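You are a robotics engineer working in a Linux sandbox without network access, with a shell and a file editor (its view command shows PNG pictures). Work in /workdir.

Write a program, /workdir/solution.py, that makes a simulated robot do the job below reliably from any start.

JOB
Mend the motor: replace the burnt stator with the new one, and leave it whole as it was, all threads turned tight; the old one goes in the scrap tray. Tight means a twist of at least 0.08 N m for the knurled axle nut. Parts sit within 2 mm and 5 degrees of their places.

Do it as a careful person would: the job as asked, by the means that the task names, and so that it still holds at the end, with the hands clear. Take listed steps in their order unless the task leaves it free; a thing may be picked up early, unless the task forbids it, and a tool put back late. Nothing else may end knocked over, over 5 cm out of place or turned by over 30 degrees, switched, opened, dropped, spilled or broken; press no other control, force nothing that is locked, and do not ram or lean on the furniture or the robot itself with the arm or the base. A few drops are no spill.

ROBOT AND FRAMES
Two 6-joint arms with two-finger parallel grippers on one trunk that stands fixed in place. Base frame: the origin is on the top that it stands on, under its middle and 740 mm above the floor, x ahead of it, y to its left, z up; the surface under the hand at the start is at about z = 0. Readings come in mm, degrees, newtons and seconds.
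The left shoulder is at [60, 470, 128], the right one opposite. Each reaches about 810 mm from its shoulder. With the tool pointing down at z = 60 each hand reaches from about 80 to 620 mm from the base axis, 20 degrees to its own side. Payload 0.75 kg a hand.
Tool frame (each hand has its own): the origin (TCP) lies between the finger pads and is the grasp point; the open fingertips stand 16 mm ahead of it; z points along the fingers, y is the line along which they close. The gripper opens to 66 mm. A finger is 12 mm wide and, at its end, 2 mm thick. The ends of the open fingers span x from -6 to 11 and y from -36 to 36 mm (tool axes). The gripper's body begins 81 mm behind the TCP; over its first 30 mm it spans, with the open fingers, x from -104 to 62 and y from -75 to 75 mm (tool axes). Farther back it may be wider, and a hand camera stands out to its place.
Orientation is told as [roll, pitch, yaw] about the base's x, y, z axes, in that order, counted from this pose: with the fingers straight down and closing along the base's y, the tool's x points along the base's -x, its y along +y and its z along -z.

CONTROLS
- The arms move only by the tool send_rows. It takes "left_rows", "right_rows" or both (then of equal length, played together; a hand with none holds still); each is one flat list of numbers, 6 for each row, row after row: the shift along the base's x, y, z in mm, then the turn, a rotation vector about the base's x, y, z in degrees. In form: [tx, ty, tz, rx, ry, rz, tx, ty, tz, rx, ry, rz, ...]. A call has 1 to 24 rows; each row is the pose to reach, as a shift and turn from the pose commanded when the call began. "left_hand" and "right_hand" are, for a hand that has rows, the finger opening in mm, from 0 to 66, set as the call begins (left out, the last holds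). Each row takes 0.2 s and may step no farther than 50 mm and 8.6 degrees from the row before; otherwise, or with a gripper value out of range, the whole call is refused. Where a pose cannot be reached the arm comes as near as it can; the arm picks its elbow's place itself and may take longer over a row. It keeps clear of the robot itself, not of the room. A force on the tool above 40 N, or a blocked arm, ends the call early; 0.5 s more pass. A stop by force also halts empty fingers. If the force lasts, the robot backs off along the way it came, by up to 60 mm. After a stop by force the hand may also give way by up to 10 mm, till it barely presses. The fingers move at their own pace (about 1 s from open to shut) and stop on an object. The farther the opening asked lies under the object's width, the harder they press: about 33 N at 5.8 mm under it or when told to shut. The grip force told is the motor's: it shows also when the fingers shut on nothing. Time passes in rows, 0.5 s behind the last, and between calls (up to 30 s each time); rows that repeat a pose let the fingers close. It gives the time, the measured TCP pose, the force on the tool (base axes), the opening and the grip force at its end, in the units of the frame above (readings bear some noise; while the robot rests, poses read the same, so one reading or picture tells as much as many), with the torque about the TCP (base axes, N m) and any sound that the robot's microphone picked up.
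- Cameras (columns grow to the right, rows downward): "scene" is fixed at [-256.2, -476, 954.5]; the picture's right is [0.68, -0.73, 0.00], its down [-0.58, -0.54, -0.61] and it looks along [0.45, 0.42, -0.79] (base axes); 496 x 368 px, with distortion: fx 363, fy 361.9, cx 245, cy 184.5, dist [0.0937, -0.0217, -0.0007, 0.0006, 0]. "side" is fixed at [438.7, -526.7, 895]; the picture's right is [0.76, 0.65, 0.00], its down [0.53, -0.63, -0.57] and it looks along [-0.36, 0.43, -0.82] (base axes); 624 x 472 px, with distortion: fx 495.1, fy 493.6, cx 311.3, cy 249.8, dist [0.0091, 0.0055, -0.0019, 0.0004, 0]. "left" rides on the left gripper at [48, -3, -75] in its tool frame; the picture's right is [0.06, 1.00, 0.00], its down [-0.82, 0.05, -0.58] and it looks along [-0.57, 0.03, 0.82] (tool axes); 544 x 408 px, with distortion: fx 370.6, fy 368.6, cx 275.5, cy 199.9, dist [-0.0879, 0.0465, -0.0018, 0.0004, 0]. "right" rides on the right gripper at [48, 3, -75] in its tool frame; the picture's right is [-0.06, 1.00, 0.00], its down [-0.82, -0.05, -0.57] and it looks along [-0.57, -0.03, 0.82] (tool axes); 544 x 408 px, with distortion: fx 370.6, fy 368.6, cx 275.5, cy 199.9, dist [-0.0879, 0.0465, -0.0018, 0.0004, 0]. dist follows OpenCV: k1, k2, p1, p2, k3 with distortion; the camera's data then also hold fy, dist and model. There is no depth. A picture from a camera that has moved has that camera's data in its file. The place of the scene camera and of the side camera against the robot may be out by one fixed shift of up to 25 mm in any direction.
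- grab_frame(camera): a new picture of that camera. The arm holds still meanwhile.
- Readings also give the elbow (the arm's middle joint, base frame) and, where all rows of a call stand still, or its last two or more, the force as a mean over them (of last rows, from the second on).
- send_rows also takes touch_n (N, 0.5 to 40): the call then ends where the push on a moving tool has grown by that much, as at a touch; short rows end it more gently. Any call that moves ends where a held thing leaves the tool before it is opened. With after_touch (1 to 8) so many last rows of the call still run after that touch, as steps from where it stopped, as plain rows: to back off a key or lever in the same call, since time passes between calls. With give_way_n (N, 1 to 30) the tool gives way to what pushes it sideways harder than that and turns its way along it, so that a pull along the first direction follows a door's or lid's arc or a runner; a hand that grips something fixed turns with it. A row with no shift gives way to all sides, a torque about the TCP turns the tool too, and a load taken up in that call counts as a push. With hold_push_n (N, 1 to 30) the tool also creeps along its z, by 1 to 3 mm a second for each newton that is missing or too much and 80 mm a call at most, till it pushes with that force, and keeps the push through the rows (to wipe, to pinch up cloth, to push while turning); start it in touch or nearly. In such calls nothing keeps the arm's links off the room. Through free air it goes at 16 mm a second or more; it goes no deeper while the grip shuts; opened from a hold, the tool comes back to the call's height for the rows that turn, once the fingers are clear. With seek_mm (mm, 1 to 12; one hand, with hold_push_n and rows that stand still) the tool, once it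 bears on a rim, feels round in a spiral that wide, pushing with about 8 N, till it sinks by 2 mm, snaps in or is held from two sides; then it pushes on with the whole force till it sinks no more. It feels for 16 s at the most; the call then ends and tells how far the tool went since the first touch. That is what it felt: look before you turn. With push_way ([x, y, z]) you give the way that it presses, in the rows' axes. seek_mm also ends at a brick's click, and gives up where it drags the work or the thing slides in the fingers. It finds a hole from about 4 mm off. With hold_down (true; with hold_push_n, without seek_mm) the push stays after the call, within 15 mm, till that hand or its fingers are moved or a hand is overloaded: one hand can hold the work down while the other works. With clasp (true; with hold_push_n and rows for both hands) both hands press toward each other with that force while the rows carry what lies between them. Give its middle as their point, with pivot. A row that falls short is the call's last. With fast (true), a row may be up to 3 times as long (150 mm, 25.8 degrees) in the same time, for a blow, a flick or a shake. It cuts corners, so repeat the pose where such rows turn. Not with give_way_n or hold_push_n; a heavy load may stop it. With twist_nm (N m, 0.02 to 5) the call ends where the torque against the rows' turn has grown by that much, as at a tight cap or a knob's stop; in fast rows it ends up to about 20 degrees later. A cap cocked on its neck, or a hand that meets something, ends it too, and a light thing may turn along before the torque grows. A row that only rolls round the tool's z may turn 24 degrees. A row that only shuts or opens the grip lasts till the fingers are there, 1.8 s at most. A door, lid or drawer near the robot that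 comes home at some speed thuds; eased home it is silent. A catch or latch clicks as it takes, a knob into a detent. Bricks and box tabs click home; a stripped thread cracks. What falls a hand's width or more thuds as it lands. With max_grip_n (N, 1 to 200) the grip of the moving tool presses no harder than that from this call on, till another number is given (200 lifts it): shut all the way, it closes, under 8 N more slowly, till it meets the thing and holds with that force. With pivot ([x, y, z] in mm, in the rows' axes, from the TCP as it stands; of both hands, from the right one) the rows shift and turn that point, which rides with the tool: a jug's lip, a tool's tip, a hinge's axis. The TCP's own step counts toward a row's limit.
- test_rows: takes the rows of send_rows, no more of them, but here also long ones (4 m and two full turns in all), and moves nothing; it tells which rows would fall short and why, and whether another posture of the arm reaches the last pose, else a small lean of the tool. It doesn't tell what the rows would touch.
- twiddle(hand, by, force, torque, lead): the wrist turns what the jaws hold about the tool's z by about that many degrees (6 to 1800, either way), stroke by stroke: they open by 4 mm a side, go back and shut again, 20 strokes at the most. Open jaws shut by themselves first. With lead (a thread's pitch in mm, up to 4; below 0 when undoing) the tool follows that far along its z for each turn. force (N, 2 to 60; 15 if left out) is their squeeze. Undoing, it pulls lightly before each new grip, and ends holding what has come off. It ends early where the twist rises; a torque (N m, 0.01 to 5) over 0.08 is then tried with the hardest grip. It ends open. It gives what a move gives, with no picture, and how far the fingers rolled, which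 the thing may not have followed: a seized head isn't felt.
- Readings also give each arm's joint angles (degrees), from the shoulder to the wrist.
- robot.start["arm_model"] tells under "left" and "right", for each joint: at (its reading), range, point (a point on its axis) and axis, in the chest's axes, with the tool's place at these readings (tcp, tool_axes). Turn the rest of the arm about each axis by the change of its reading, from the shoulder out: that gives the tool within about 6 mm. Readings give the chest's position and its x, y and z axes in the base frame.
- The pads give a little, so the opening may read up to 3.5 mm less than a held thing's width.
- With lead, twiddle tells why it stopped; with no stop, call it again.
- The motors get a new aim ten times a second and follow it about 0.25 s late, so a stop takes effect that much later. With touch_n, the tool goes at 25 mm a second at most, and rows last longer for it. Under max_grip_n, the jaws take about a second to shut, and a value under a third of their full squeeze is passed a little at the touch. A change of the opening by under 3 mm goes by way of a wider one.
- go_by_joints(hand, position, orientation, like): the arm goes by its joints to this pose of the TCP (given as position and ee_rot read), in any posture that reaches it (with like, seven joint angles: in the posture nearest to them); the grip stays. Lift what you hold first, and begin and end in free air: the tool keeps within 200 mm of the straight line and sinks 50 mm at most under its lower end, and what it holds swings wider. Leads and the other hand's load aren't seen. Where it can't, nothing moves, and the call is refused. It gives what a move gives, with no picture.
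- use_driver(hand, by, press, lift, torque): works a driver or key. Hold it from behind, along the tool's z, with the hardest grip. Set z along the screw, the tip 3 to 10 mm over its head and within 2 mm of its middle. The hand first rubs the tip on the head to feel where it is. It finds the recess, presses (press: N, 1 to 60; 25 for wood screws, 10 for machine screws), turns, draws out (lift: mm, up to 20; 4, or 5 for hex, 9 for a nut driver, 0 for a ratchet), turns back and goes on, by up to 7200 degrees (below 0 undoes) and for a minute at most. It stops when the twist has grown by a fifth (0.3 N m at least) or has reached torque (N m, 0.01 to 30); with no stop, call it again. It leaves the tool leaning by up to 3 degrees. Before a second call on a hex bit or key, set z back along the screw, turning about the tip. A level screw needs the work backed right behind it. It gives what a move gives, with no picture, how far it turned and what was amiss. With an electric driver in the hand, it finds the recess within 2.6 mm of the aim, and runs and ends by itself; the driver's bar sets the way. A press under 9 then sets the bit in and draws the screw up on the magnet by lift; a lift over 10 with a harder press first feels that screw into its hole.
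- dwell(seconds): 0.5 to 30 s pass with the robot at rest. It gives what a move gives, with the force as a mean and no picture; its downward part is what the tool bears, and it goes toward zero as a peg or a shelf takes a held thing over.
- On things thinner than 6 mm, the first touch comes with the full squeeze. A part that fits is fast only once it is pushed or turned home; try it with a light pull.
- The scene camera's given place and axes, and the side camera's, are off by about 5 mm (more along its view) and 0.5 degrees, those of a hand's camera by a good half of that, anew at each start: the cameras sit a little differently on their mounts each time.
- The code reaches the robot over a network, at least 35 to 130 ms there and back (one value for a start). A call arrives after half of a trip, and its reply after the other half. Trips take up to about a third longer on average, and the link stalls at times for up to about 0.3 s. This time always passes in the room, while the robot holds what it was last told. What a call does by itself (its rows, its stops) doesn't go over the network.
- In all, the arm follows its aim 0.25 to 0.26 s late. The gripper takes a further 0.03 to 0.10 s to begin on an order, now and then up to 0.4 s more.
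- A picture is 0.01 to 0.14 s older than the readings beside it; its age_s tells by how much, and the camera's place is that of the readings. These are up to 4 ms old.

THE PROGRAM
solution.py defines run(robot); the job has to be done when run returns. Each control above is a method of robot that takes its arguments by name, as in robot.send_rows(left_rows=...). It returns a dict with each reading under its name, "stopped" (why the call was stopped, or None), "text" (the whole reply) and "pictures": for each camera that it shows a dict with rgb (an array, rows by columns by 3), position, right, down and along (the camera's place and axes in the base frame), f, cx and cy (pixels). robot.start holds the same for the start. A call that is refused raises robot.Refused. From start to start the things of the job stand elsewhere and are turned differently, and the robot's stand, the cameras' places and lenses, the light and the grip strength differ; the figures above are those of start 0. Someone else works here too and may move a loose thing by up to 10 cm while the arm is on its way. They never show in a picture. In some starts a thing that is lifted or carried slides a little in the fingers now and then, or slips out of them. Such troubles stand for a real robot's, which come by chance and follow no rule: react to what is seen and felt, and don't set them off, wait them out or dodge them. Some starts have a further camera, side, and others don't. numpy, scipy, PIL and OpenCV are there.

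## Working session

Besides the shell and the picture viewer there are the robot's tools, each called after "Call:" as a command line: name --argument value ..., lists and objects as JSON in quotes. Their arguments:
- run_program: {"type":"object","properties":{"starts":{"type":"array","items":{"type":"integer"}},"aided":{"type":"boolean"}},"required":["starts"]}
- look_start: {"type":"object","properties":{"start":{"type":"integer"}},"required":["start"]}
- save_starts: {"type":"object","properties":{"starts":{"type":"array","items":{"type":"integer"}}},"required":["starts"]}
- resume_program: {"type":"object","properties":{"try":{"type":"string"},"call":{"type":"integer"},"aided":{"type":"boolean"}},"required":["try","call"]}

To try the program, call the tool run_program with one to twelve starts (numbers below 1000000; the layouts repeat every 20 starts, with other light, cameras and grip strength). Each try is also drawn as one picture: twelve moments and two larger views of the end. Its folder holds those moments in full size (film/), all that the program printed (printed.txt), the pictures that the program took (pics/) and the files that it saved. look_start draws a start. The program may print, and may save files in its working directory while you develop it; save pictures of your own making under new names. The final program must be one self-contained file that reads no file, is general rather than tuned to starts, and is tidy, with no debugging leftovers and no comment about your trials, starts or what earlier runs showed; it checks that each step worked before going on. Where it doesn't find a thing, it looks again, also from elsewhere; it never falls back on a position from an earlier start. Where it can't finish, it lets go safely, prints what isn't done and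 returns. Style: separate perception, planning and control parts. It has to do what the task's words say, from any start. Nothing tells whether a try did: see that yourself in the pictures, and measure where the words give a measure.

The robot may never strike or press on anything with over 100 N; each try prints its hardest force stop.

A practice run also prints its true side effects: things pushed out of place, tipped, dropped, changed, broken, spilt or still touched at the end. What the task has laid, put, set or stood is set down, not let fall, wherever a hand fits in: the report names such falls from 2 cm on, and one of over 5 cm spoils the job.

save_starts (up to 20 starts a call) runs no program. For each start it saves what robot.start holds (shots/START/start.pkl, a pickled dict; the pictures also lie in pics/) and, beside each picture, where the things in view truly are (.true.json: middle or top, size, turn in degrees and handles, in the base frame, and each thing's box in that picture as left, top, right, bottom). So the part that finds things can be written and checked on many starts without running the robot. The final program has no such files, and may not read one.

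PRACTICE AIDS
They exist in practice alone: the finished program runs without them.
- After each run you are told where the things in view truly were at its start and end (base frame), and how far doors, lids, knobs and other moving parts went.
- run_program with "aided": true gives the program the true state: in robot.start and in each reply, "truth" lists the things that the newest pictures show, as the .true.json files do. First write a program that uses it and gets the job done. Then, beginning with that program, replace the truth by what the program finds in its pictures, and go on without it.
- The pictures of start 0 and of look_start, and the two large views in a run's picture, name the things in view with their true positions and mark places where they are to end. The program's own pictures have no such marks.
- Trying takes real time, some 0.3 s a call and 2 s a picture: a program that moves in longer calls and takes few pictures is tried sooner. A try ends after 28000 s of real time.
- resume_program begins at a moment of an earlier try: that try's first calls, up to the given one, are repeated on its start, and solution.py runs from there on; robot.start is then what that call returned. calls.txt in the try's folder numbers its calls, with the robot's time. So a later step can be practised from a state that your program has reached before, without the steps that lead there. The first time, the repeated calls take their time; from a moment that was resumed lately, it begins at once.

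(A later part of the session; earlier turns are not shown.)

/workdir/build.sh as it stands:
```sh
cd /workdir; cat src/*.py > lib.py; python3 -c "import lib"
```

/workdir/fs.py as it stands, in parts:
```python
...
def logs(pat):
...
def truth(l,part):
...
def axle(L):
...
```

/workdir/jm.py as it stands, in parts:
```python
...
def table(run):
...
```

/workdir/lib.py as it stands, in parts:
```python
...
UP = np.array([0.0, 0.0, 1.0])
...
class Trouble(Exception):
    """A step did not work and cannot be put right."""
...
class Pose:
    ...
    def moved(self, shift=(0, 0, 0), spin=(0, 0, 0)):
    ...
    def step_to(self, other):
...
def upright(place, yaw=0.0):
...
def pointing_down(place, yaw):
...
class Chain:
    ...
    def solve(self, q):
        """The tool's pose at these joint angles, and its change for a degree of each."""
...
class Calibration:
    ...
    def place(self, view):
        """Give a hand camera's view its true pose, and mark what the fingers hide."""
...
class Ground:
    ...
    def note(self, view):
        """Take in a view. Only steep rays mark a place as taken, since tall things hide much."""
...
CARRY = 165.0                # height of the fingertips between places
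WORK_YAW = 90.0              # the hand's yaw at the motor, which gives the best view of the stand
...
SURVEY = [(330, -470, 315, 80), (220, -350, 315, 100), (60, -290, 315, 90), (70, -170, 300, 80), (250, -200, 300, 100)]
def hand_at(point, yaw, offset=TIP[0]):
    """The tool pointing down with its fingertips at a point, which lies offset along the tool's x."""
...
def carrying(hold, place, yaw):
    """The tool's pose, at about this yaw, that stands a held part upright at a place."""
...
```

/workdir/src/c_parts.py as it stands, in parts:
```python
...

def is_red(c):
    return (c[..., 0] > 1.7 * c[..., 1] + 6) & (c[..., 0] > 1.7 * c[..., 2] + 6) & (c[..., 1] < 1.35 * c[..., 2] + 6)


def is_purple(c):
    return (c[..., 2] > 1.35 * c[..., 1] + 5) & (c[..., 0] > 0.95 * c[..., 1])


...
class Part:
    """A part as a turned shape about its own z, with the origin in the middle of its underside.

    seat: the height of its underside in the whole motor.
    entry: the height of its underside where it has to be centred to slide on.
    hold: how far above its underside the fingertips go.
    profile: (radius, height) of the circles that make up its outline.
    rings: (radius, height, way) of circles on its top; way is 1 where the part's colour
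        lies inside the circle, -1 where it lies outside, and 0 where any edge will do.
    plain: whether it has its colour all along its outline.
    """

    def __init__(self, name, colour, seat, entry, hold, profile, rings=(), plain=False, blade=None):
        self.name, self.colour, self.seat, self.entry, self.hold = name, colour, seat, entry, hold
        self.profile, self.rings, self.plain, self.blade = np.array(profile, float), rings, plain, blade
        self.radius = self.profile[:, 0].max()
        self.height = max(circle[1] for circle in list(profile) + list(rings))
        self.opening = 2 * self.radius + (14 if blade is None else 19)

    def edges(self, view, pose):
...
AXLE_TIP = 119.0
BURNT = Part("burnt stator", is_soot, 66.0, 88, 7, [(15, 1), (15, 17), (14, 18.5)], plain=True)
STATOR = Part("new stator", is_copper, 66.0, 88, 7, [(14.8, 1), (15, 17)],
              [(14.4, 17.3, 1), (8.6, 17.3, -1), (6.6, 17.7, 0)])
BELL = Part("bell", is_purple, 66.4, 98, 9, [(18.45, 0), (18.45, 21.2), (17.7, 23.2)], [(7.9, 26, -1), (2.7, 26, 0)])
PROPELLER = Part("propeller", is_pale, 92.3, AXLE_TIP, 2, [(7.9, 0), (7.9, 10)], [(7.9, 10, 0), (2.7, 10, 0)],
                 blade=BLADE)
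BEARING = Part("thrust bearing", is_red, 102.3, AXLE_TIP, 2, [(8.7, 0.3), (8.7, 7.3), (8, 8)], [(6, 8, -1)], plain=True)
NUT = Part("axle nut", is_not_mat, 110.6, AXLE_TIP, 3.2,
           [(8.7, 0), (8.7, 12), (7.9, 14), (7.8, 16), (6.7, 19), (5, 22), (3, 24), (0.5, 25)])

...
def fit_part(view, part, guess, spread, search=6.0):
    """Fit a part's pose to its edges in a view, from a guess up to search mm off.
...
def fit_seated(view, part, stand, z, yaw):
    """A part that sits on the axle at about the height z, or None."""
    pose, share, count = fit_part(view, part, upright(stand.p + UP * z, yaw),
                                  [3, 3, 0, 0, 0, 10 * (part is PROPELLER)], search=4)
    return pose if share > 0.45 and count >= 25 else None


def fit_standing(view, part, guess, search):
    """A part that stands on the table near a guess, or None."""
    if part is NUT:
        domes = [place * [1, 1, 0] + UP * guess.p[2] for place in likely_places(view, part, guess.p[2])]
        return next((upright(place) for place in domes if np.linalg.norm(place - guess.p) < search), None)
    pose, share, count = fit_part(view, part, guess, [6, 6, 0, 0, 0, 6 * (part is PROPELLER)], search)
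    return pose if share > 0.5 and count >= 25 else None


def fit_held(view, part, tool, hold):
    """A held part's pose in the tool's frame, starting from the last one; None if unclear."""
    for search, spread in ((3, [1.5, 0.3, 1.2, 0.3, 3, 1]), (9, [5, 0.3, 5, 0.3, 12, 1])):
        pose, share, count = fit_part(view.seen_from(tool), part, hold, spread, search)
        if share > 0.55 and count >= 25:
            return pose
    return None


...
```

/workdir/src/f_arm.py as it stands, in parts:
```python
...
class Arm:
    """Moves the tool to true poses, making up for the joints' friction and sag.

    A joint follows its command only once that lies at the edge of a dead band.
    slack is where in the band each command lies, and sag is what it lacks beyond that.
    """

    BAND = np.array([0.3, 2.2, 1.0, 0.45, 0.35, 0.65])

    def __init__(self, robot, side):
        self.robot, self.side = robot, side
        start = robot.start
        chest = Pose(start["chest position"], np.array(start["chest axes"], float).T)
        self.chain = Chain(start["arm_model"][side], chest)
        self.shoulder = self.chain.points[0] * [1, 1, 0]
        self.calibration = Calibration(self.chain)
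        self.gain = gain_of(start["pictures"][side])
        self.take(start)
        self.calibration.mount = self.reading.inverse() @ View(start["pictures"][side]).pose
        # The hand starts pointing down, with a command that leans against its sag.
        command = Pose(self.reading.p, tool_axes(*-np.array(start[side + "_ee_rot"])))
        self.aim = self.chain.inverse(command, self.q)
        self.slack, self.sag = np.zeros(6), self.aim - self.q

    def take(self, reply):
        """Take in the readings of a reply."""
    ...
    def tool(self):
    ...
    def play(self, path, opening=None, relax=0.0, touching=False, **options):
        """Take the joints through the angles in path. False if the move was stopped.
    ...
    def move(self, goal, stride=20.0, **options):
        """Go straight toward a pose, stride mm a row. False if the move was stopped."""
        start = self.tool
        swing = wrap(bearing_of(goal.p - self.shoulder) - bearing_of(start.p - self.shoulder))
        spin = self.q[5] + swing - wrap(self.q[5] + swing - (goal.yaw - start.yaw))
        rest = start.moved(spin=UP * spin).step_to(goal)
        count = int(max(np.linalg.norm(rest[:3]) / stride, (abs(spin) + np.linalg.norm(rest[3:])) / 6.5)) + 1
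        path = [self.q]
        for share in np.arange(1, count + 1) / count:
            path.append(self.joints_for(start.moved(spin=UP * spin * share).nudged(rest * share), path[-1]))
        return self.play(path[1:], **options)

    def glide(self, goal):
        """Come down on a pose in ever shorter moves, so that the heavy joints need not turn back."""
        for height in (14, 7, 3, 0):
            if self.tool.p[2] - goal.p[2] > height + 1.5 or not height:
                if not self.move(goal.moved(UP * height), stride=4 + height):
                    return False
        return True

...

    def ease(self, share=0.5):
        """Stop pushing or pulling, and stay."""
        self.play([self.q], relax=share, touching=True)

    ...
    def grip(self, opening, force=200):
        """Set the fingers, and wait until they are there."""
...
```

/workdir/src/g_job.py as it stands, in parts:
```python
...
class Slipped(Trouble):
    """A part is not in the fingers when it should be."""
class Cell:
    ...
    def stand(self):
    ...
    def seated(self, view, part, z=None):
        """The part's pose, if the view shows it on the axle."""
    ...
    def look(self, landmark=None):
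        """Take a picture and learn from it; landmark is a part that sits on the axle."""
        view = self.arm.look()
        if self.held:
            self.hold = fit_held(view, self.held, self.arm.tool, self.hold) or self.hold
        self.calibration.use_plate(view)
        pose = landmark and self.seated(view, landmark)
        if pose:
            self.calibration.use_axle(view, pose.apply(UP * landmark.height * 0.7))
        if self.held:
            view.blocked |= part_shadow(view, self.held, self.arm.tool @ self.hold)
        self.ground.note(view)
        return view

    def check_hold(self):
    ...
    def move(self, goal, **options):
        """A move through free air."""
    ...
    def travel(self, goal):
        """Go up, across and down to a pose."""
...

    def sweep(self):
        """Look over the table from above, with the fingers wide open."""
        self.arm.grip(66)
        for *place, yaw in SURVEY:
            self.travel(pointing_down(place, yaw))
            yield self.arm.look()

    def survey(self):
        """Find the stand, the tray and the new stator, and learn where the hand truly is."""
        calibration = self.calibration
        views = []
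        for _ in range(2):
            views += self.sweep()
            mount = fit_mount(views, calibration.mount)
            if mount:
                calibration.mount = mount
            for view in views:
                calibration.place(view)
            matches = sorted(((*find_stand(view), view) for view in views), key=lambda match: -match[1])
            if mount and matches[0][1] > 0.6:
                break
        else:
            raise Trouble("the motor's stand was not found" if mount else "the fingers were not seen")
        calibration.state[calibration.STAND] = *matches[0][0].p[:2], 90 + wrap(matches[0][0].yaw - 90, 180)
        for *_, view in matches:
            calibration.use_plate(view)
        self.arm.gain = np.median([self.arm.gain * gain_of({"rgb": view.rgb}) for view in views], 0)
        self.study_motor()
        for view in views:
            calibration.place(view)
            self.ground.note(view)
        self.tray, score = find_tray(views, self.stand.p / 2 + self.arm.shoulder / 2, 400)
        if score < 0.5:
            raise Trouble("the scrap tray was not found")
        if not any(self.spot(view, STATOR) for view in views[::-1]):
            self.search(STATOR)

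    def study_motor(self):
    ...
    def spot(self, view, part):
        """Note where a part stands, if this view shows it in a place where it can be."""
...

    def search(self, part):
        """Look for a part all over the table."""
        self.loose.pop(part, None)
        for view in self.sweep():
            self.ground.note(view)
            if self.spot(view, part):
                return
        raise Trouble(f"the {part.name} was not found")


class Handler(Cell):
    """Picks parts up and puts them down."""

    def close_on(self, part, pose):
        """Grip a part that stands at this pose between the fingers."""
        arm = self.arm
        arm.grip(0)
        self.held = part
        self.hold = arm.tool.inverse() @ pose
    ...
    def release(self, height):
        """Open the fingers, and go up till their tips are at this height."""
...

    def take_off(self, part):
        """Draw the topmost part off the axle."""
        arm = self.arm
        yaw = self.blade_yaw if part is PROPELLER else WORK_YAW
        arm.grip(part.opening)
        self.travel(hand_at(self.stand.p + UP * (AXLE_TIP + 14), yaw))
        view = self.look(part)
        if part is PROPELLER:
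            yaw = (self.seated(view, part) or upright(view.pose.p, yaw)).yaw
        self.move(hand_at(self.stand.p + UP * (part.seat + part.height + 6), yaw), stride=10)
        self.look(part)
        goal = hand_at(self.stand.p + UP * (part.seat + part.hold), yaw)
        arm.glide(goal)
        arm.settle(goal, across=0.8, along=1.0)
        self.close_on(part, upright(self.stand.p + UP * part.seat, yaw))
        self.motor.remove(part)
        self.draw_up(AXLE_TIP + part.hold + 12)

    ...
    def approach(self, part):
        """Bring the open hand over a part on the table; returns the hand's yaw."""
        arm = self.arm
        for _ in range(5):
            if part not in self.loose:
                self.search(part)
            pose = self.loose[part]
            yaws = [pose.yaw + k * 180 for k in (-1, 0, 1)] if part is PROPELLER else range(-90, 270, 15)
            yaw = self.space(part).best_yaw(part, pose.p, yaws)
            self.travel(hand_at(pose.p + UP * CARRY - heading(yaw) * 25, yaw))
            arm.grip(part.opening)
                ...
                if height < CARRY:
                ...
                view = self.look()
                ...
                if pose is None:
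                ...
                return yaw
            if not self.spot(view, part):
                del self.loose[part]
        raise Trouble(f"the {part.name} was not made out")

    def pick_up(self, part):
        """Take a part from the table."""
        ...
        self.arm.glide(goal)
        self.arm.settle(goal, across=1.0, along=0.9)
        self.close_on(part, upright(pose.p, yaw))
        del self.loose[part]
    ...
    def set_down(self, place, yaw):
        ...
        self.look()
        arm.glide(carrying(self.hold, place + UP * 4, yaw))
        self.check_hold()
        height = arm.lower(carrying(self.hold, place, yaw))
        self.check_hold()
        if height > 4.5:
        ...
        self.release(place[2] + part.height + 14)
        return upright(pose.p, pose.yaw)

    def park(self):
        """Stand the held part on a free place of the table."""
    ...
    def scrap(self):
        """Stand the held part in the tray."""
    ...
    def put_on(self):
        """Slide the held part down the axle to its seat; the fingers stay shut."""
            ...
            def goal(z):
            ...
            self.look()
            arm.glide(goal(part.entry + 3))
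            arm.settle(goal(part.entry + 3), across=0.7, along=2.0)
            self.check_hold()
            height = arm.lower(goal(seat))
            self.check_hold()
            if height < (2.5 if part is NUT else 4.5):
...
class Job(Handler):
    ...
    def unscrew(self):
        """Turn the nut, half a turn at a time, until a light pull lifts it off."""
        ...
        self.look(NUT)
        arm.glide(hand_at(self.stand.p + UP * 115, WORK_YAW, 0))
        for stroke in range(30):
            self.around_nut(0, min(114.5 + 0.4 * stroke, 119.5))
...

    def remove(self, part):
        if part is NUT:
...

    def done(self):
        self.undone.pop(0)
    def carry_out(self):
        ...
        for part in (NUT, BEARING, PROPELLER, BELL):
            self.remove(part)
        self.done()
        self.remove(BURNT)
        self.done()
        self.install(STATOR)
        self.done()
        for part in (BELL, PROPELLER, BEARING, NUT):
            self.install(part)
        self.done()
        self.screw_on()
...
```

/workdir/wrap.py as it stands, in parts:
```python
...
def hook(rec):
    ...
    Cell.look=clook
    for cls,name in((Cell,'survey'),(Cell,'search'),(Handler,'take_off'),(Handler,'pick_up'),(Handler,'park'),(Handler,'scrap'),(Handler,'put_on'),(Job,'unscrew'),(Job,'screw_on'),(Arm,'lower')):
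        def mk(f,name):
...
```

```bash
cd /workdir && python3 - <<'E'
def sub(p,old,new):
    s=open(p).read();assert s.count(old)==1,(p,old,s.count(old));open(p,'w').write(s.replace(old,new))
def between(p,a,b,new):
    s=open(p).read();i=s.index(a);j=s.index(b,i) if b else len(s);open(p,'w').write(s[:i]+new+s[j:])
open('ed.py','w').write('''def sub(p,old,new):
    p='/workdir/src/'+p;s=open(p).read();assert s.count(old)==1,(p,old,s.count(old));open(p,'w').write(s.replace(old,new))
def between(p,a,b,new):
    p='/workdir/src/'+p;s=open(p).read();assert s.count(a)==1,(a,s.count(a));i=s.index(a);j=s.index(b,i+1) if b else len(s);open(p,'w').write(s[:i]+new+s[j:])
''')
E
python3 - <<'E'
from ed import *
between('c_parts.py','def is_red','def is_purple','''def is_red(c):
    lead = c[..., 0] - np.maximum(c[..., 1], c[..., 2])
    return (lead > 0.2 * c[..., 0] + 5) & (np.abs(c[..., 1] - c[..., 2]) < 0.22 * lead + 5)


''')
sub('c_parts.py','''    plain: whether it has its colour all along its outline.
''','''    plain: whether it has its colour all along its outline.
    sure: the share of its edges that a picture has to show.
''')
sub('c_parts.py','''plain=False, blade=None):''','''plain=False, sure=0.5, blade=None):''')
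sub('c_parts.py','''        self.profile, self.rings, self.plain, self.blade = np.array(profile, float), rings, plain, blade
''','''        self.profile, self.rings, self.blade = np.array(profile, float), rings, blade
        self.plain, self.sure = plain, sure
''')
sub('c_parts.py','(6.6, 17.7, 0)])','(6.6, 17.7, 0)], sure=0.34)')
sub('c_parts.py','share > 0.45 and','share > part.sure and')
sub('c_parts.py','share > 0.5 and','share > part.sure and')
sub('c_parts.py','share > 0.55 and','share > part.sure + 0.05 and')
between('f_arm.py','    def glide(','    def ease(','''    def creep(self, goal, tolerance, **options):
        """One short move toward a pose, by the fewest joints that will do, sparing the heavy ones."""
        error = self.tool.step_to(goal) / tolerance
        J = self.chain.solve(self.q)[1] / tolerance[:, None]
        best = np.inf, None
        for choice in range(1, 64):
            free = np.array([choice >> i & 1 for i in range(6)], bool)
            step = np.zeros(6)
            step[free] = np.linalg.lstsq(J[:, free], error, rcond=None)[0]
            reversal = free & (step * self.slack < 0)
            cost = (np.sum((error - J @ step) ** 2) + free @ [0.05, 0.4, 0.3, 0.05, 0.05, 0.02]
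                    + reversal @ [0.02, 1.0, 0.2, 0.02, 0.02, 0.0])
            if cost < best[0]:
                best = cost, step
        return self.play([self.q + best[1]], **options)

    def settle(self, goal, across=0.7, along=2.0, lean=1.0, tries=6):
        """Creep up to a pose in free air until it is within the tolerances."""
        tolerance = np.array([across, across, along, lean, lean, 2 * lean])
        if np.abs(self.tool.step_to(goal)).max() > 8:
            self.move(goal, stride=8)
        for _ in range(tries):
            if np.all(np.abs(self.tool.step_to(goal)) <= tolerance) or self.stopped or self.bears:
                break
            self.creep(goal, tolerance, relax=0.6)

    @property
    def bears(self):
        """Whether something pushes the tool up harder than the joints' friction does."""
        return self.force[2] > self.drag + 6.5

    def glide(self, goal):
        """Come down through free air to just over a pose, in ever shorter moves."""
        for height in (14, 6):
            if self.tool.p[2] - goal.p[2] > height + 2.5:
                self.move(goal.moved(UP * height), stride=4 + height)

    def lower(self, goal, beyond=0.0):
        """Lower the tool in small steps to beyond mm under the goal, or until it bears on something.

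        Returns how far above the goal it came to rest.
        """
        tolerance = np.array([0.7, 0.7, 0.8, 1.2, 1.2, 2.0])
        rest = height = self.tool.p[2] - goal.p[2]
        for _ in range(int(rest + beyond) // 2 + 3):
            if rest < 1 - beyond:
                break
            height = max(min(height, rest) - 3, -beyond)
            going = self.creep(goal.moved(UP * height), tolerance, touching=True)
            rest = self.tool.p[2] - goal.p[2]
            if not going or self.bears or rest > height + 5:
                self.ease()
                break
        return rest

''')
sub('f_arm.py','''        self.slack, self.sag = np.zeros(6), self.aim - self.q
''','''        self.slack, self.sag = np.zeros(6), self.aim - self.q
        self.drags = [5.0]
''')
sub('f_arm.py','self.drag + 6.5','np.median(self.drags) + 6.5')
sub('f_arm.py','''        return self.play(path[1:], **options)

    def creep''','''        arrived = self.play(path[1:], **options)
        if arrived and rest[2] < -25:
            self.drags.append(self.force[2])
        return arrived

    def creep''')
sub('f_arm.py','''slack is where in the band each command lies, and sag is what it lacks beyond that.
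''','''slack is where in the band each command lies, and sag is what it lacks beyond that.
    drags holds the upward forces that the friction alone has shown on the way down.
''')
p='g_job.py'
sub(p,'''        arm.glide(goal)
        arm.settle(goal, across=0.8, along=1.0)
        self.close_on''','''        arm.glide(goal)
        arm.lower(goal)
        self.close_on''')
sub(p,'''        self.arm.settle(goal, across=1.0, along=0.9)
''','''        if self.arm.lower(goal) > 4:
            raise Slipped(f"the fingers did not get down around the {part.name}")
''')
sub(p,'''        arm.glide(carrying(self.hold, place + UP * 4, yaw))
        self.check_hold()
        height = arm.lower(carrying(self.hold, place, yaw))
''','''        goal = carrying(self.hold, place, yaw)
        arm.glide(goal.moved(UP * 2))
        self.check_hold()
        height = arm.lower(goal, beyond=7)
''')
sub(p,"return upright(pose.p, pose.yaw)","return upright([*pose.p[:2], place[2]], pose.yaw)")
sub(p,'''            arm.glide(goal(part.entry + 3))
            arm.settle(goal(part.entry + 3), across=0.7, along=2.0)
            self.check_hold()
            height = arm.lower(goal(seat))
''','''            arm.glide(goal(part.entry))
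            arm.settle(goal(part.entry + 4), along=2.5)
            self.check_hold()
            height = arm.lower(goal(seat), beyond=6)
''')
sub(p,'''        arm.glide(hand_at(self.stand.p + UP * 115, WORK_YAW, 0))
''','''        arm.glide(hand_at(self.stand.p + UP * 111, WORK_YAW, 0))
''')
between(p,'    def search(self, part):','class Handler','''    def search(self, part, near=None):
        """Look for a part around a place, and then all over the table."""
        self.loose.pop(part, None)
        for view in self.sweep(near):
            self.ground.note(view)
            if self.spot(view, part):
                return
        raise Trouble(f"the {part.name} was not found")


''')
between(p,'    def sweep(self):','    def survey','''    def sweep(self, near=None):
        """Look over the table from above with the fingers wide open, first over a given place."""
        self.arm.grip(66)
        first = [] if near is None else [(*(near * [1, 1, 0] + [0, -30, 270]), WORK_YAW)]
        for *place, yaw in first + SURVEY:
            self.travel(pointing_down(place, yaw))
            yield self.arm.look()

''')
sub(p,'''            if part not in self.loose:
                self.search(part)
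            pose = self.loose[part]
''','''            pose = self.loose[part]
''')
sub(p,'''            if not self.spot(view, part):
                del self.loose[part]
''','''            if not self.spot(view, part):
                self.search(part, self.loose[part].p)
''')
between(p,'    def remove(self, part):','    def done(','''    def persist(self, step, part):
        """Carry out a step with a part, and begin it again if the part gets away."""
        for _ in range(4):
            try:
                return step(part)
            except Slipped as slip:
                print(f"{slip}: looking for it")
                self.recover(part)
        raise Trouble(f"the {part.name} keeps getting away")

    def remove(self, part):
        if part not in self.motor:
            self.pick_up(part)
        elif part is NUT:
            self.unscrew()
        else:
            self.take_off(part)
        if part is BURNT:
            self.scrap()
        else:
            self.park()

    def install(self, part):
        if part in self.motor:
            self.take_off(part)
        else:
            self.pick_up(part)
        self.put_on()
        if part is not NUT:
            self.release(AXLE_TIP + 14)
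            if not self.seated(self.look(part), part):
                raise Slipped(f"the {part.name} is not on its seat")

''')
sub(p,'''            self.remove(part)
        self.done()
        self.remove(BURNT)
        self.done()
        self.install(STATOR)
''','''            self.persist(self.remove, part)
        self.done()
        self.persist(self.remove, BURNT)
        self.done()
        self.persist(self.install, STATOR)
''')
sub(p,"            self.install(part)\n","            self.persist(self.install, part)\n")
sub(p,'''    def take_off(self, part):''','''    def recover(self, part):
        """Find a part that has got away: it is back on the axle, or somewhere on the table."""
        arm = self.arm
        lost_at, self.held = arm.tip, None
        self.motor = [other for other in self.motor if other is not part]
        arm.grip(part.opening)
        if np.linalg.norm((lost_at - self.stand.p)[:2]) < 25:
            self.travel(hand_at(self.stand.p + UP * CARRY, WORK_YAW))
            if self.seated(self.look(), part, AXLE_TIP - 2.5 if part is NUT else None):
                self.motor.append(part)
                return
        self.search(part, lost_at)

    def take_off(self, part):''')
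sub(p,'''        if self.held:
            self.park()
        self.arm.grip''','''        if self.held and self.arm.opening > 5:
            self.park()
        self.held = None
        self.arm.grip''')
sub(p,'''                print(f"{slip}: looking for it")''','''                print(f"{slip}; looking for it")''')
E
sed -i "s/(Cell,'search'),/(Cell,'search'),(Handler,'recover'),/" wrap.py; sh build.sh; python3 - <<'E'
from fs import *
np.set_printoptions(linewidth=220,suppress=True,precision=2)
S=collections.defaultdict(list)
for run,L in logs('02[34]_*'):
    ax=axle(L)
    for l in L:
        if 'stand' not in l or l['held']: continue
        if np.linalg.norm((l['tool'].p-l['stand'].p)[:2])<20 and l['tool'].p[2]<190:
            on=[p for p in(BURNT,STATOR,BELL,PROPELLER,BEARING,NUT) if truth(l,p) and truth(l,p)['centre'][2]>60]
            top=on[-1] if on else None
            order=[None,BURNT,BELL,PROPELLER,BEARING,NUT];nxt={None:[BURNT,STATOR],BURNT:[BELL],STATOR:[BELL],BELL:[PROPELLER],PROPELLER:[BEARING],BEARING:[NUT],NUT:[]}[top]
            for part in ([top] if top else [])+nxt:
                z=116.5 if part is NUT and top is not NUT else part.seat
                pose,share,count=fit_part(l['view'],part,upright(l['stand'].p+UP*z,90),[3,3,0,0,0,10*(part is PROPELLER)],4)
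                S[part.name,part is top].append(share)
    for l in L:
        if run.endswith('42') and l['n'] in(454,469): print(fit_part(l['view'],BEARING,upright([211,-249,0]),[6,6,0,0,0,0],8)[1])
for k in sorted(S): print(k,np.sort(S[k])[[0,1,len(S[k])//2,-2,-1]],len(S[k]))
E
```

```text
0.8680555555555556
0.8680555555555556
('axle nut', False) [0.31 0.35 0.4  0.49 0.53] 18
('axle nut', True) [0.61 0.64 0.86 0.93 0.94] 28
('bell', False) [0.17 0.19 0.26 0.31 0.37] 17
('bell', True) [0.58 0.58 0.68 0.73 0.76] 17
('burnt stator', True) [0.21 0.28 0.38 0.44 0.44] 12
('new stator', True) [0.4  0.42 0.45 0.51 0.57] 5
('propeller', False) [0.27 0.28 0.34 0.42 0.45] 17
('propeller', True) [0.74 0.78 0.86 0.9  0.9 ] 19
('thrust bearing', False) [0.   0.   0.   0.08 0.08] 19
('thrust bearing', True) [0.81 0.82 0.88 0.92 0.93] 18
```

```bash
cd /workdir && python3 - <<'E'
from ed import *
p='g_job.py'
between(p,'    def recover(self, part):','    def take_off(','''    def recover(self, part):
        """Find a part that has got away. Unless it is seen on the table, it is felt for on the axle."""
        arm = self.arm
        lost_at, self.held = arm.tip, None
        may_be_back = part not in self.motor and np.linalg.norm((lost_at - self.stand.p)[:2]) < 25
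        self.motor = [other for other in self.motor if other is not part]
        arm.grip(part.opening)
        if may_be_back:
            self.travel(hand_at(self.stand.p + UP * CARRY, WORK_YAW))
            may_be_back = self.seated(self.look(), part, AXLE_TIP - 2.5 if part is NUT else None)
        if may_be_back or not self.search(part, lost_at):
            self.motor.append(part)

''')
sub(p,'''            if self.spot(view, part):
                return
        raise Trouble(f"the {part.name} was not found")
''','''            if self.spot(view, part):
                return True
        return False
''')
sub(p,'''        if not any(self.spot(view, STATOR) for view in views[::-1]):
            self.search(STATOR)
''','''        if not (any(self.spot(view, STATOR) for view in views[::-1]) or self.search(STATOR)):
            raise Trouble("the new stator was not found")
''')
sub(p,'''            if not self.spot(view, part):
                self.search(part, self.loose[part].p)
''','''            if not (self.spot(view, part) or self.search(part, self.loose[part].p)):
                break
''')
sub('c_parts.py','(14, 18.5)], plain=True)','(14, 18.5)], plain=True, sure=0.25)')
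sub('c_parts.py','(3, 24), (0.5, 25)])','(3, 24), (0.5, 25)], sure=0.56)')
sub('c_parts.py','share > part.sure + 0.05 and','share > max(part.sure, 0.4) and')
E
sh build.sh; cat solution.py
```

```text
import sys; sys.path.insert(0,'/workdir')
import wrap
def run(robot): wrap.main(robot)
```

Call:
run_program --starts '[44,46,47,48,49,50,51,52,53,54,55,56]' --aided true

```text
start 44: the program ran to its end; ended at 634 s after 513 calls; force stops 0; side effects: none; picture: runs/025_start44/film.png
truly, at the start (base frame, mm): new stator middle [197.0, -103.0, 10.0], turned 152.0 degrees; purple motor bell middle [158.0, 30.0, 80.0], turned -90.0 degrees; long white propeller middle [158.0, 30.0, 98.0], turned -90.0 degrees; red thrust bearing middle [158.0, 30.0, 107.0], turned -90.0 degrees; knurled axle nut middle [158.0, 30.0, 124.0], turned -90.0 degrees; scrap tray top [179.0, -254.0, 4.0], turned -80.0 degrees; duct tape middle [533.0, 460.0, 24.0], turned -60.0 degrees; scrap tray middle [179.0, -254.0, 12.0], turned -80.0 degrees; ruler middle [563.0, -380.0, 2.0], turned -84.0 degrees; leaflet middle [387.0, 87.0, 133.0], turned -96.0 degrees
truly, at the end (base frame, mm): new stator middle [158.0, 30.0, 76.0], turned -133.0 degrees; purple motor bell middle [158.0, 30.0, 80.0], turned -90.0 degrees; long white propeller middle [158.0, 30.0, 98.0], turned -90.0 degrees; red thrust bearing middle [158.0, 30.0, 107.0], turned -63.0 degrees; knurled axle nut middle [74.0, -265.0, 12.0], turned -14.0 degrees; burnt stator middle [178.0, -249.0, 14.0], turned -131.0 degrees; scrap tray top [179.0, -254.0, 4.0], turned -80.0 degrees; scrap tray middle [179.0, -254.0, 12.0], turned -80.0 degrees; duct tape middle [533.0, 460.0, 24.0],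 turned -60.0 degrees; ruler middle [563.0, -380.0, 2.0], turned -84.0 degrees; leaflet middle [387.0, 87.0, 133.0], turned -96.0 degrees
stopped: the axle nut was not made out
not done: put the motor together; tighten the axle nut
END n513 t634 pics 79 cpu 26

start 46: the program ran to its end; ended at 676 s after 542 calls; force stops 0; side effects: none; picture: runs/025_start46/film.png
truly, at the start (base frame, mm): new stator middle [171.0, -188.0, 10.0], turned 124.0 degrees; purple motor bell middle [158.0, -20.0, 80.0], turned -90.0 degrees; long white propeller middle [158.0, -20.0, 98.0], turned -90.0 degrees; red thrust bearing middle [158.0, -20.0, 107.0], turned -90.0 degrees; knurled axle nut middle [158.0, -20.0, 124.0], turned -90.0 degrees; scrap tray top [183.0, -320.0, 4.0], turned -92.0 degrees; scrap tray middle [183.0, -320.0, 12.0], turned -92.0 degrees; duct tape middle [533.0, 410.0, 24.0], turned -60.0 degrees; ruler middle [563.0, -430.0, 2.0], turned -84.0 degrees
truly, at the end (base frame, mm): new stator middle [158.0, -20.0, 76.0], turned 109.0 degrees; purple motor bell middle [158.0, -20.0, 80.0], turned -90.0 degrees; long white propeller middle [158.0, -20.0, 98.0], turned -90.0 degrees; red thrust bearing middle [158.0, -19.0, 107.0], turned -89.0 degrees; knurled axle nut middle [158.0, -20.0, 124.0], turned -12.0 degrees; scrap tray top [183.0, -320.0, 4.0], turned -92.0 degrees; leaflet middle [395.0, -4.0, 133.0], turned -87.0 degrees; scrap tray middle [183.0, -320.0, 12.0], turned -92.0 degrees; duct tape middle [533.0, 410.0, 24.0], turned -60.0 degrees
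twist on the axle nut: 0.24 N m
END n542 t676 pics 73 cpu 23

start 47: the program ran to its end; ended at 475 s after 353 calls; force stops 0; side effects: none; picture: runs/025_start47/film.png
truly, at the start (base frame, mm): new stator middle [173.0, -133.0, 10.0], turned -32.0 degrees; purple motor bell middle [158.0, -20.0, 80.0], turned -90.0 degrees; long white propeller middle [158.0, -20.0, 98.0], turned -90.0 degrees; red thrust bearing middle [158.0, -20.0, 107.0], turned -90.0 degrees; knurled axle nut middle [158.0, -20.0, 124.0], turned -90.0 degrees; burnt stator middle [158.0, -20.0, 76.0], turned -90.0 degrees; scrap tray top [145.0, -246.0, 4.0], turned -44.0 degrees; ruler middle [563.0, -430.0, 2.0], turned -84.0 degrees; duct tape middle [533.0, 410.0, 24.0], turned -60.0 degrees; scrap tray middle [145.0, -246.0, 12.0], turned -44.0 degrees
truly, at the end (base frame, mm): new stator middle [173.0, -133.0, 10.0], turned -32.0 degrees; purple motor bell middle [174.0, -110.0, 29.0], turned 66.0 degrees; long white propeller middle [275.0, -258.0, 5.0], turned -75.0 degrees; red thrust bearing middle [375.0, -378.0, 4.0], turned -90.0 degrees; knurled axle nut middle [230.0, -331.0, 12.0], turned -14.0 degrees; burnt stator middle [158.0, -20.0, 76.0], turned -88.0 degrees; scrap tray top [145.0, -246.0, 4.0], turned -44.0 degrees; scrap tray middle [145.0, -246.0, 12.0], turned -44.0 degrees; leaflet middle [385.0, -28.0, 133.0], turned -83.0 degrees; duct tape middle [533.0, 410.0, 24.0], turned -60.0 degrees; ruler middle [563.0, -430.0, 2.0], turned -84.0 degrees
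the bell is not in the fingers; looking for it
the bell is not in the fingers; looking for it
the bell is not in the fingers; looking for it
the bell is not in the fingers; looking for it
stopped: the bell keeps getting away
not done: take the motor apart; scrap the burnt stator; fit the new stator; put the motor together; tighten the axle nut
END n353 t475 pics 60 cpu 16

start 48: the program ran to its end; ended at 790 s after 651 calls; force stops 0; side effects: none; picture: runs/025_start48/film.png
truly, at the start (base frame, mm): new stator middle [127.0, -93.0, 10.0], turned -7.0 degrees; purple motor bell middle [158.0, 30.0, 80.0], turned -90.0 degrees; long white propeller middle [158.0, 30.0, 98.0], turned -90.0 degrees; red thrust bearing middle [158.0, 30.0, 107.0], turned -90.0 degrees; knurled axle nut middle [158.0, 30.0, 124.0], turned -90.0 degrees; scrap tray top [144.0, -330.0, 4.0], turned -68.0 degrees; duct tape middle [533.0, 460.0, 24.0], turned -60.0 degrees; scrap tray middle [144.0, -330.0, 12.0], turned -68.0 degrees
truly, at the end (base frame, mm): new stator middle [158.0, 30.0, 76.0], turned 113.0 degrees; purple motor bell middle [158.0, 30.0, 80.0], turned -91.0 degrees; long white propeller middle [158.0, 30.0, 98.0], turned -90.0 degrees; red thrust bearing middle [158.0, 31.0, 107.0], turned -91.0 degrees; knurled axle nut middle [158.0, 30.0, 124.0], turned -32.0 degrees; burnt stator middle [143.0, -330.0, 14.0], turned -120.0 degrees; scrap tray top [144.0, -329.0, 4.0], turned -68.0 degrees; leaflet middle [388.0, 44.0, 133.0], turned -103.0 degrees; scrap tray middle [144.0, -329.0, 12.0], turned -68.0 degrees; duct tape middle [533.0, 460.0, 24.0], turned -60.0 degrees
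twist on the axle nut: 0.07 N m
twist on the axle nut: 0.10 N m
twist on the axle nut: 0.10 N m
twist on the axle nut: 0.11 N m
END n651 t790 pics 73 cpu 26

start 49: the program ran to its end; ended at 415 s after 320 calls; force stops 0; side effects: none; picture: runs/025_start49/film.png
truly, at the start (base frame, mm): new stator middle [219.0, -99.0, 10.0], turned 89.0 degrees; purple motor bell middle [158.0, 30.0, 80.0], turned -90.0 degrees; long white propeller middle [158.0, 30.0, 98.0], turned -90.0 degrees; red thrust bearing middle [158.0, 30.0, 107.0], turned -90.0 degrees; knurled axle nut middle [158.0, 30.0, 124.0], turned -90.0 degrees; scrap tray top [132.0, -189.0, 4.0], turned -177.0 degrees; leaflet middle [377.0, -69.0, 133.0], turned -81.0 degrees; scrap tray middle [132.0, -189.0, 12.0], turned -177.0 degrees; duct tape middle [533.0, 460.0, 24.0], turned -60.0 degrees
truly, at the end (base frame, mm): new stator middle [219.0, -99.0, 10.0], turned 89.0 degrees; purple motor bell middle [237.0, -158.0, 13.0], turned 67.0 degrees; long white propeller middle [206.0, -324.0, 5.0], turned -46.0 degrees; red thrust bearing middle [244.0, -265.0, 4.0], turned -152.0 degrees; knurled axle nut middle [254.0, -211.0, 12.0], turned 136.0 degrees; burnt stator middle [27.0, -277.0, 10.0], turned -106.0 degrees; scrap tray top [132.0, -189.0, 4.0], turned -177.0 degrees; scrap tray middle [132.0, -189.0, 12.0], turned -177.0 degrees; duct tape middle [533.0, 460.0, 24.0], turned -60.0 degrees
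  ! 76 103 persist/unscrew/rise/move  stopped in row 1 (right hand): the held thing left the tool; the commanded pose is now the measured one
the axle nut is not in the fingers; looking for it
stopped: a pose is out of reach
not done: scrap the burnt stator; fit the new stator; put the motor together; tighten the axle nut
END n320 t414 pics 42 cpu 18

start 50: the program ran to its end; ended at 5 s after 2 calls; force stops 0; side effects: none; picture: runs/025_start50/film.png
truly, at the start (base frame, mm): new stator middle [277.0, 12.0, 10.0], turned 103.0 degrees; purple motor bell middle [158.0, 30.0, 80.0], turned -90.0 degrees; long white propeller middle [158.0, 30.0, 98.0], turned -90.0 degrees; red thrust bearing middle [158.0, 30.0, 107.0], turned -90.0 degrees; knurled axle nut middle [158.0, 30.0, 124.0], turned -90.0 degrees; scrap tray top [195.0, -175.0, 4.0], turned -98.0 degrees; leaflet middle [430.0, 83.0, 133.0], turned -91.0 degrees; scrap tray middle [195.0, -175.0, 12.0], turned -98.0 degrees; ruler middle [563.0, -380.0, 2.0], turned -84.0 degrees
truly, at the end (base frame, mm): new stator middle [277.0, 12.0, 10.0], turned 103.0 degrees; purple motor bell middle [158.0, 30.0, 80.0], turned -90.0 degrees; long white propeller middle [158.0, 30.0, 98.0], turned -90.0 degrees; red thrust bearing middle [158.0, 30.0, 107.0], turned -90.0 degrees; knurled axle nut middle [158.0, 30.0, 124.0], turned -90.0 degrees; scrap tray top [195.0, -175.0, 4.0], turned -98.0 degrees; leaflet middle [430.0, 83.0, 133.0], turned -91.0 degrees; scrap tray middle [195.0, -175.0, 12.0], turned -98.0 degrees; ruler middle [563.0, -380.0, 2.0], turned -84.0 degrees
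stopped: a pose is out of reach
not done: take the motor apart; scrap the burnt stator; fit the new stator; put the motor together; tighten the axle nut
END n2 t5 pics 0 cpu 0

start 51: the program ran to its end; ended at 757 s after 578 calls; force stops 0; side effects: none; picture: runs/025_start51/film.png
truly, at the start (base frame, mm): new stator middle [195.0, -160.0, 10.0], turned -29.0 degrees; purple motor bell middle [108.0, -20.0, 80.0], turned -90.0 degrees; long white propeller middle [108.0, -20.0, 98.0], turned -90.0 degrees; red thrust bearing middle [108.0, -20.0, 107.0], turned -90.0 degrees; knurled axle nut middle [108.0, -20.0, 124.0], turned -90.0 degrees; burnt stator middle [108.0, -20.0, 76.0], turned -90.0 degrees; scrap tray top [73.0, -202.0, 4.0], turned 26.0 degrees; duct tape middle [483.0, 410.0, 24.0], turned -60.0 degrees; ruler middle [513.0, -430.0, 2.0], turned -84.0 degrees; scrap tray middle [73.0, -202.0, 12.0], turned 26.0 degrees
truly, at the end (base frame, mm): new stator middle [108.0, -20.0, 76.0], turned -38.0 degrees; purple motor bell middle [108.0, -20.0, 80.0], turned -90.0 degrees; long white propeller middle [108.0, -20.0, 98.0], turned -90.0 degrees; red thrust bearing middle [108.0, -20.0, 107.0], turned -90.0 degrees; knurled axle nut middle [108.0, -20.0, 124.0], turned -29.0 degrees; burnt stator middle [73.0, -203.0, 14.0], turned -90.0 degrees; scrap tray top [73.0, -202.0, 4.0], turned 26.0 degrees; scrap tray middle [73.0, -202.0, 12.0], turned 26.0 degrees; leaflet middle [416.0, -23.0, 133.0], turned -82.0 degrees; duct tape middle [483.0, 410.0, 24.0], turned -60.0 degrees
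twist on the axle nut: 0.01 N m
twist on the axle nut: 0.14 N m
END n578 t757 pics 76 cpu 26

start 52: the program ran to its end; ended at 401 s after 291 calls; force stops 0; side effects: none; picture: runs/025_start52/film.png
truly, at the start (base frame, mm): new stator middle [87.0, -179.0, 10.0], turned 132.0 degrees; purple motor bell middle [158.0, 30.0, 80.0], turned -90.0 degrees; long white propeller middle [158.0, 30.0, 98.0], turned -90.0 degrees; knurled axle nut middle [158.0, 30.0, 124.0], turned -90.0 degrees; scrap tray top [223.0, -194.0, 4.0], turned 72.0 degrees; scrap tray middle [223.0, -194.0, 12.0], turned 72.0 degrees; duct tape middle [533.0, 460.0, 24.0], turned -60.0 degrees; leaflet middle [408.0, 115.0, 133.0], turned -92.0 degrees
truly, at the end (base frame, mm): new stator middle [87.0, -179.0, 10.0], turned 132.0 degrees; purple motor bell middle [136.0, -123.0, 13.0], turned -105.0 degrees; long white propeller middle [343.0, -258.0, 5.0], turned -91.0 degrees; red thrust bearing middle [152.0, -302.0, 4.0], turned -90.0 degrees; knurled axle nut middle [108.0, -249.0, 12.0], turned 167.0 degrees; burnt stator middle [158.0, 30.0, 76.0], turned -90.0 degrees; scrap tray top [223.0, -194.0, 4.0], turned 72.0 degrees; scrap tray middle [223.0, -194.0, 12.0], turned 72.0 degrees; duct tape middle [533.0, 460.0, 24.0], turned -60.0 degrees; leaflet middle [408.0, 115.0, 133.0], turned -92.0 degrees
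stopped: the bell does not come free
not done: take the motor apart; scrap the burnt stator; fit the new stator; put the motor together; tighten the axle nut
END n291 t401 pics 33 cpu 14

start 53: the program ran to its end; ended at 739 s after 601 calls; force stops 0; side effects: none; picture: runs/025_start53/film.png
truly, at the start (base frame, mm): new stator middle [113.0, -200.0, 10.0], turned -174.0 degrees; purple motor bell middle [158.0, 30.0, 80.0], turned -90.0 degrees; long white propeller middle [158.0, 30.0, 98.0], turned -90.0 degrees; red thrust bearing middle [158.0, 30.0, 107.0], turned -90.0 degrees; knurled axle nut middle [158.0, 30.0, 124.0], turned -90.0 degrees; scrap tray top [225.0, -221.0, 4.0], turned 174.0 degrees; scrap tray middle [225.0, -221.0, 12.0], turned 174.0 degrees; duct tape middle [533.0, 460.0, 24.0], turned -60.0 degrees
truly, at the end (base frame, mm): new stator middle [158.0, 30.0, 76.0], turned -174.0 degrees; purple motor bell middle [158.0, 30.0, 80.0], turned -86.0 degrees; long white propeller middle [158.0, 31.0, 98.0], turned -91.0 degrees; red thrust bearing middle [158.0, 30.0, 107.0], turned -90.0 degrees; knurled axle nut middle [158.0, 30.0, 124.0], turned -14.0 degrees; burnt stator middle [226.0, -220.0, 14.0], turned -90.0 degrees; scrap tray top [225.0, -220.0, 4.0], turned 174.0 degrees; scrap tray middle [225.0, -220.0, 12.0], turned 174.0 degrees; leaflet middle [445.0, 67.0, 133.0], turned -85.0 degrees; duct tape middle [533.0, 460.0, 24.0], turned -60.0 degrees
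twist on the axle nut: 0.01 N m
twist on the axle nut: 0.14 N m
END n601 t739 pics 74 cpu 27

start 54: the program ran to its end; ended at 860 s after 707 calls; force stops 0; side effects: none; picture: runs/025_start54/film.png
truly, at the start (base frame, mm): new stator middle [197.0, -117.0, 10.0], turned -111.0 degrees; purple motor bell middle [158.0, 30.0, 80.0], turned -90.0 degrees; long white propeller middle [158.0, 30.0, 98.0], turned -90.0 degrees; red thrust bearing middle [158.0, 30.0, 107.0], turned -90.0 degrees; knurled axle nut middle [158.0, 30.0, 124.0], turned -90.0 degrees; scrap tray top [140.0, -248.0, 4.0], turned -94.0 degrees; duct tape middle [533.0, 460.0, 24.0], turned -60.0 degrees; scrap tray middle [140.0, -248.0, 12.0], turned -94.0 degrees; ruler middle [563.0, -380.0, 2.0], turned -84.0 degrees; leaflet middle [419.0, 30.0, 133.0], turned -102.0 degrees
truly, at the end (base frame, mm): new stator middle [158.0, 30.0, 76.0], turned -111.0 degrees; purple motor bell middle [158.0, 30.0, 80.0], turned -15.0 degrees; long white propeller middle [158.0, 30.0, 98.0], turned -90.0 degrees; red thrust bearing middle [158.0, 30.0, 107.0], turned -92.0 degrees; knurled axle nut middle [158.0, 30.0, 124.0], turned 158.0 degrees; burnt stator middle [140.0, -246.0, 14.0], turned -45.0 degrees; scrap tray top [140.0, -248.0, 4.0], turned -94.0 degrees; duct tape middle [533.0, 460.0, 24.0], turned -60.0 degrees; leaflet middle [419.0, 30.0, 133.0], turned -102.0 degrees; scrap tray middle [140.0, -248.0, 12.0], turned -94.0 degrees
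  ! 161 223 persist/unscrew/roll  stopped in row 8 (right hand): the held thing left the tool; the commanded pose is now the measured one
the axle nut is not in the fingers; looking for it
twist on the axle nut: 0.01 N m
twist on the axle nut: 0.02 N m
twist on the axle nut: 0.19 N m
END n707 t860 pics 91 cpu 30

start 55: the program ran to its end; ended at 614 s after 498 calls; force stops 0; side effects: none; picture: runs/025_start55/film.png
truly, at the start (base frame, mm): new stator middle [112.0, -179.0, 10.0], turned -162.0 degrees; purple motor bell middle [158.0, 30.0, 80.0], turned -90.0 degrees; long white propeller middle [158.0, 30.0, 98.0], turned -90.0 degrees; red thrust bearing middle [158.0, 30.0, 107.0], turned -90.0 degrees; knurled axle nut middle [158.0, 30.0, 124.0], turned -90.0 degrees; scrap tray top [237.0, -193.0, 4.0], turned -34.0 degrees; duct tape middle [533.0, 460.0, 24.0], turned -60.0 degrees; scrap tray middle [237.0, -193.0, 12.0], turned -34.0 degrees; leaflet middle [391.0, 122.0, 133.0], turned -105.0 degrees
truly, at the end (base frame, mm): new stator middle [158.0, 30.0, 76.0], turned -147.0 degrees; purple motor bell middle [158.0, 30.0, 80.0], turned -89.0 degrees; long white propeller middle [158.0, 30.0, 98.0], turned -90.0 degrees; red thrust bearing middle [158.0, 30.0, 107.0], turned 78.0 degrees; knurled axle nut middle [354.0, -228.0, 12.0], turned -149.0 degrees; burnt stator middle [235.0, -192.0, 14.0], turned -89.0 degrees; scrap tray top [237.0, -193.0, 4.0], turned -34.0 degrees; scrap tray middle [237.0, -193.0, 12.0], turned -34.0 degrees; duct tape middle [533.0, 460.0, 24.0], turned -60.0 degrees; leaflet middle [391.0, 122.0, 133.0], turned -105.0 degrees
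stopped: the axle nut was not made out
not done: put the motor together; tighten the axle nut
END n498 t614 pics 89 cpu 26

start 56: the program ran to its end; ended at 84 s after 58 calls; force stops 0; side effects: none; picture: runs/025_start56/film.png
truly, at the start (base frame, mm): new stator middle [137.0, -117.0, 10.0], turned -112.0 degrees; purple motor bell middle [108.0, 30.0, 80.0], turned -90.0 degrees; long white propeller middle [108.0, 30.0, 98.0], turned -90.0 degrees; red thrust bearing middle [108.0, 30.0, 107.0], turned -90.0 degrees; knurled axle nut middle [108.0, 30.0, 124.0], turned -90.0 degrees; scrap tray top [285.0, -250.0, 4.0], turned -113.0 degrees; duct tape middle [483.0, 460.0, 24.0], turned -60.0 degrees; ruler middle [513.0, -380.0, 2.0], turned -84.0 degrees; scrap tray middle [285.0, -250.0, 12.0], turned -113.0 degrees; leaflet middle [364.0, 89.0, 133.0], turned -76.0 degrees
truly, at the end (base frame, mm): new stator middle [137.0, -117.0, 10.0], turned -112.0 degrees; purple motor bell middle [108.0, 30.0, 80.0], turned -90.0 degrees; long white propeller middle [108.0, 30.0, 98.0], turned -90.0 degrees; red thrust bearing middle [108.0, 30.0, 107.0], turned -90.0 degrees; knurled axle nut middle [108.0, 30.0, 124.0], turned 159.0 degrees; burnt stator middle [108.0, 30.0, 76.0], turned -90.0 degrees; scrap tray top [285.0, -250.0, 4.0], turned -113.0 degrees; duct tape middle [483.0, 460.0, 24.0], turned -60.0 degrees; leaflet middle [364.0, 89.0, 133.0], turned -76.0 degrees; scrap tray middle [285.0, -250.0, 12.0], turned -113.0 degrees
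  ! 50 68 persist/unscrew/rise/move  stopped in row 1 (right hand): the held thing left the tool; the commanded pose is now the measured one
stopped: the axle nut is not between the fingers
not done: take the motor apart; scrap the burnt stator; fit the new stator; put the motor together; tighten the axle nut
END n58 t84 pics 12 cpu 7
```

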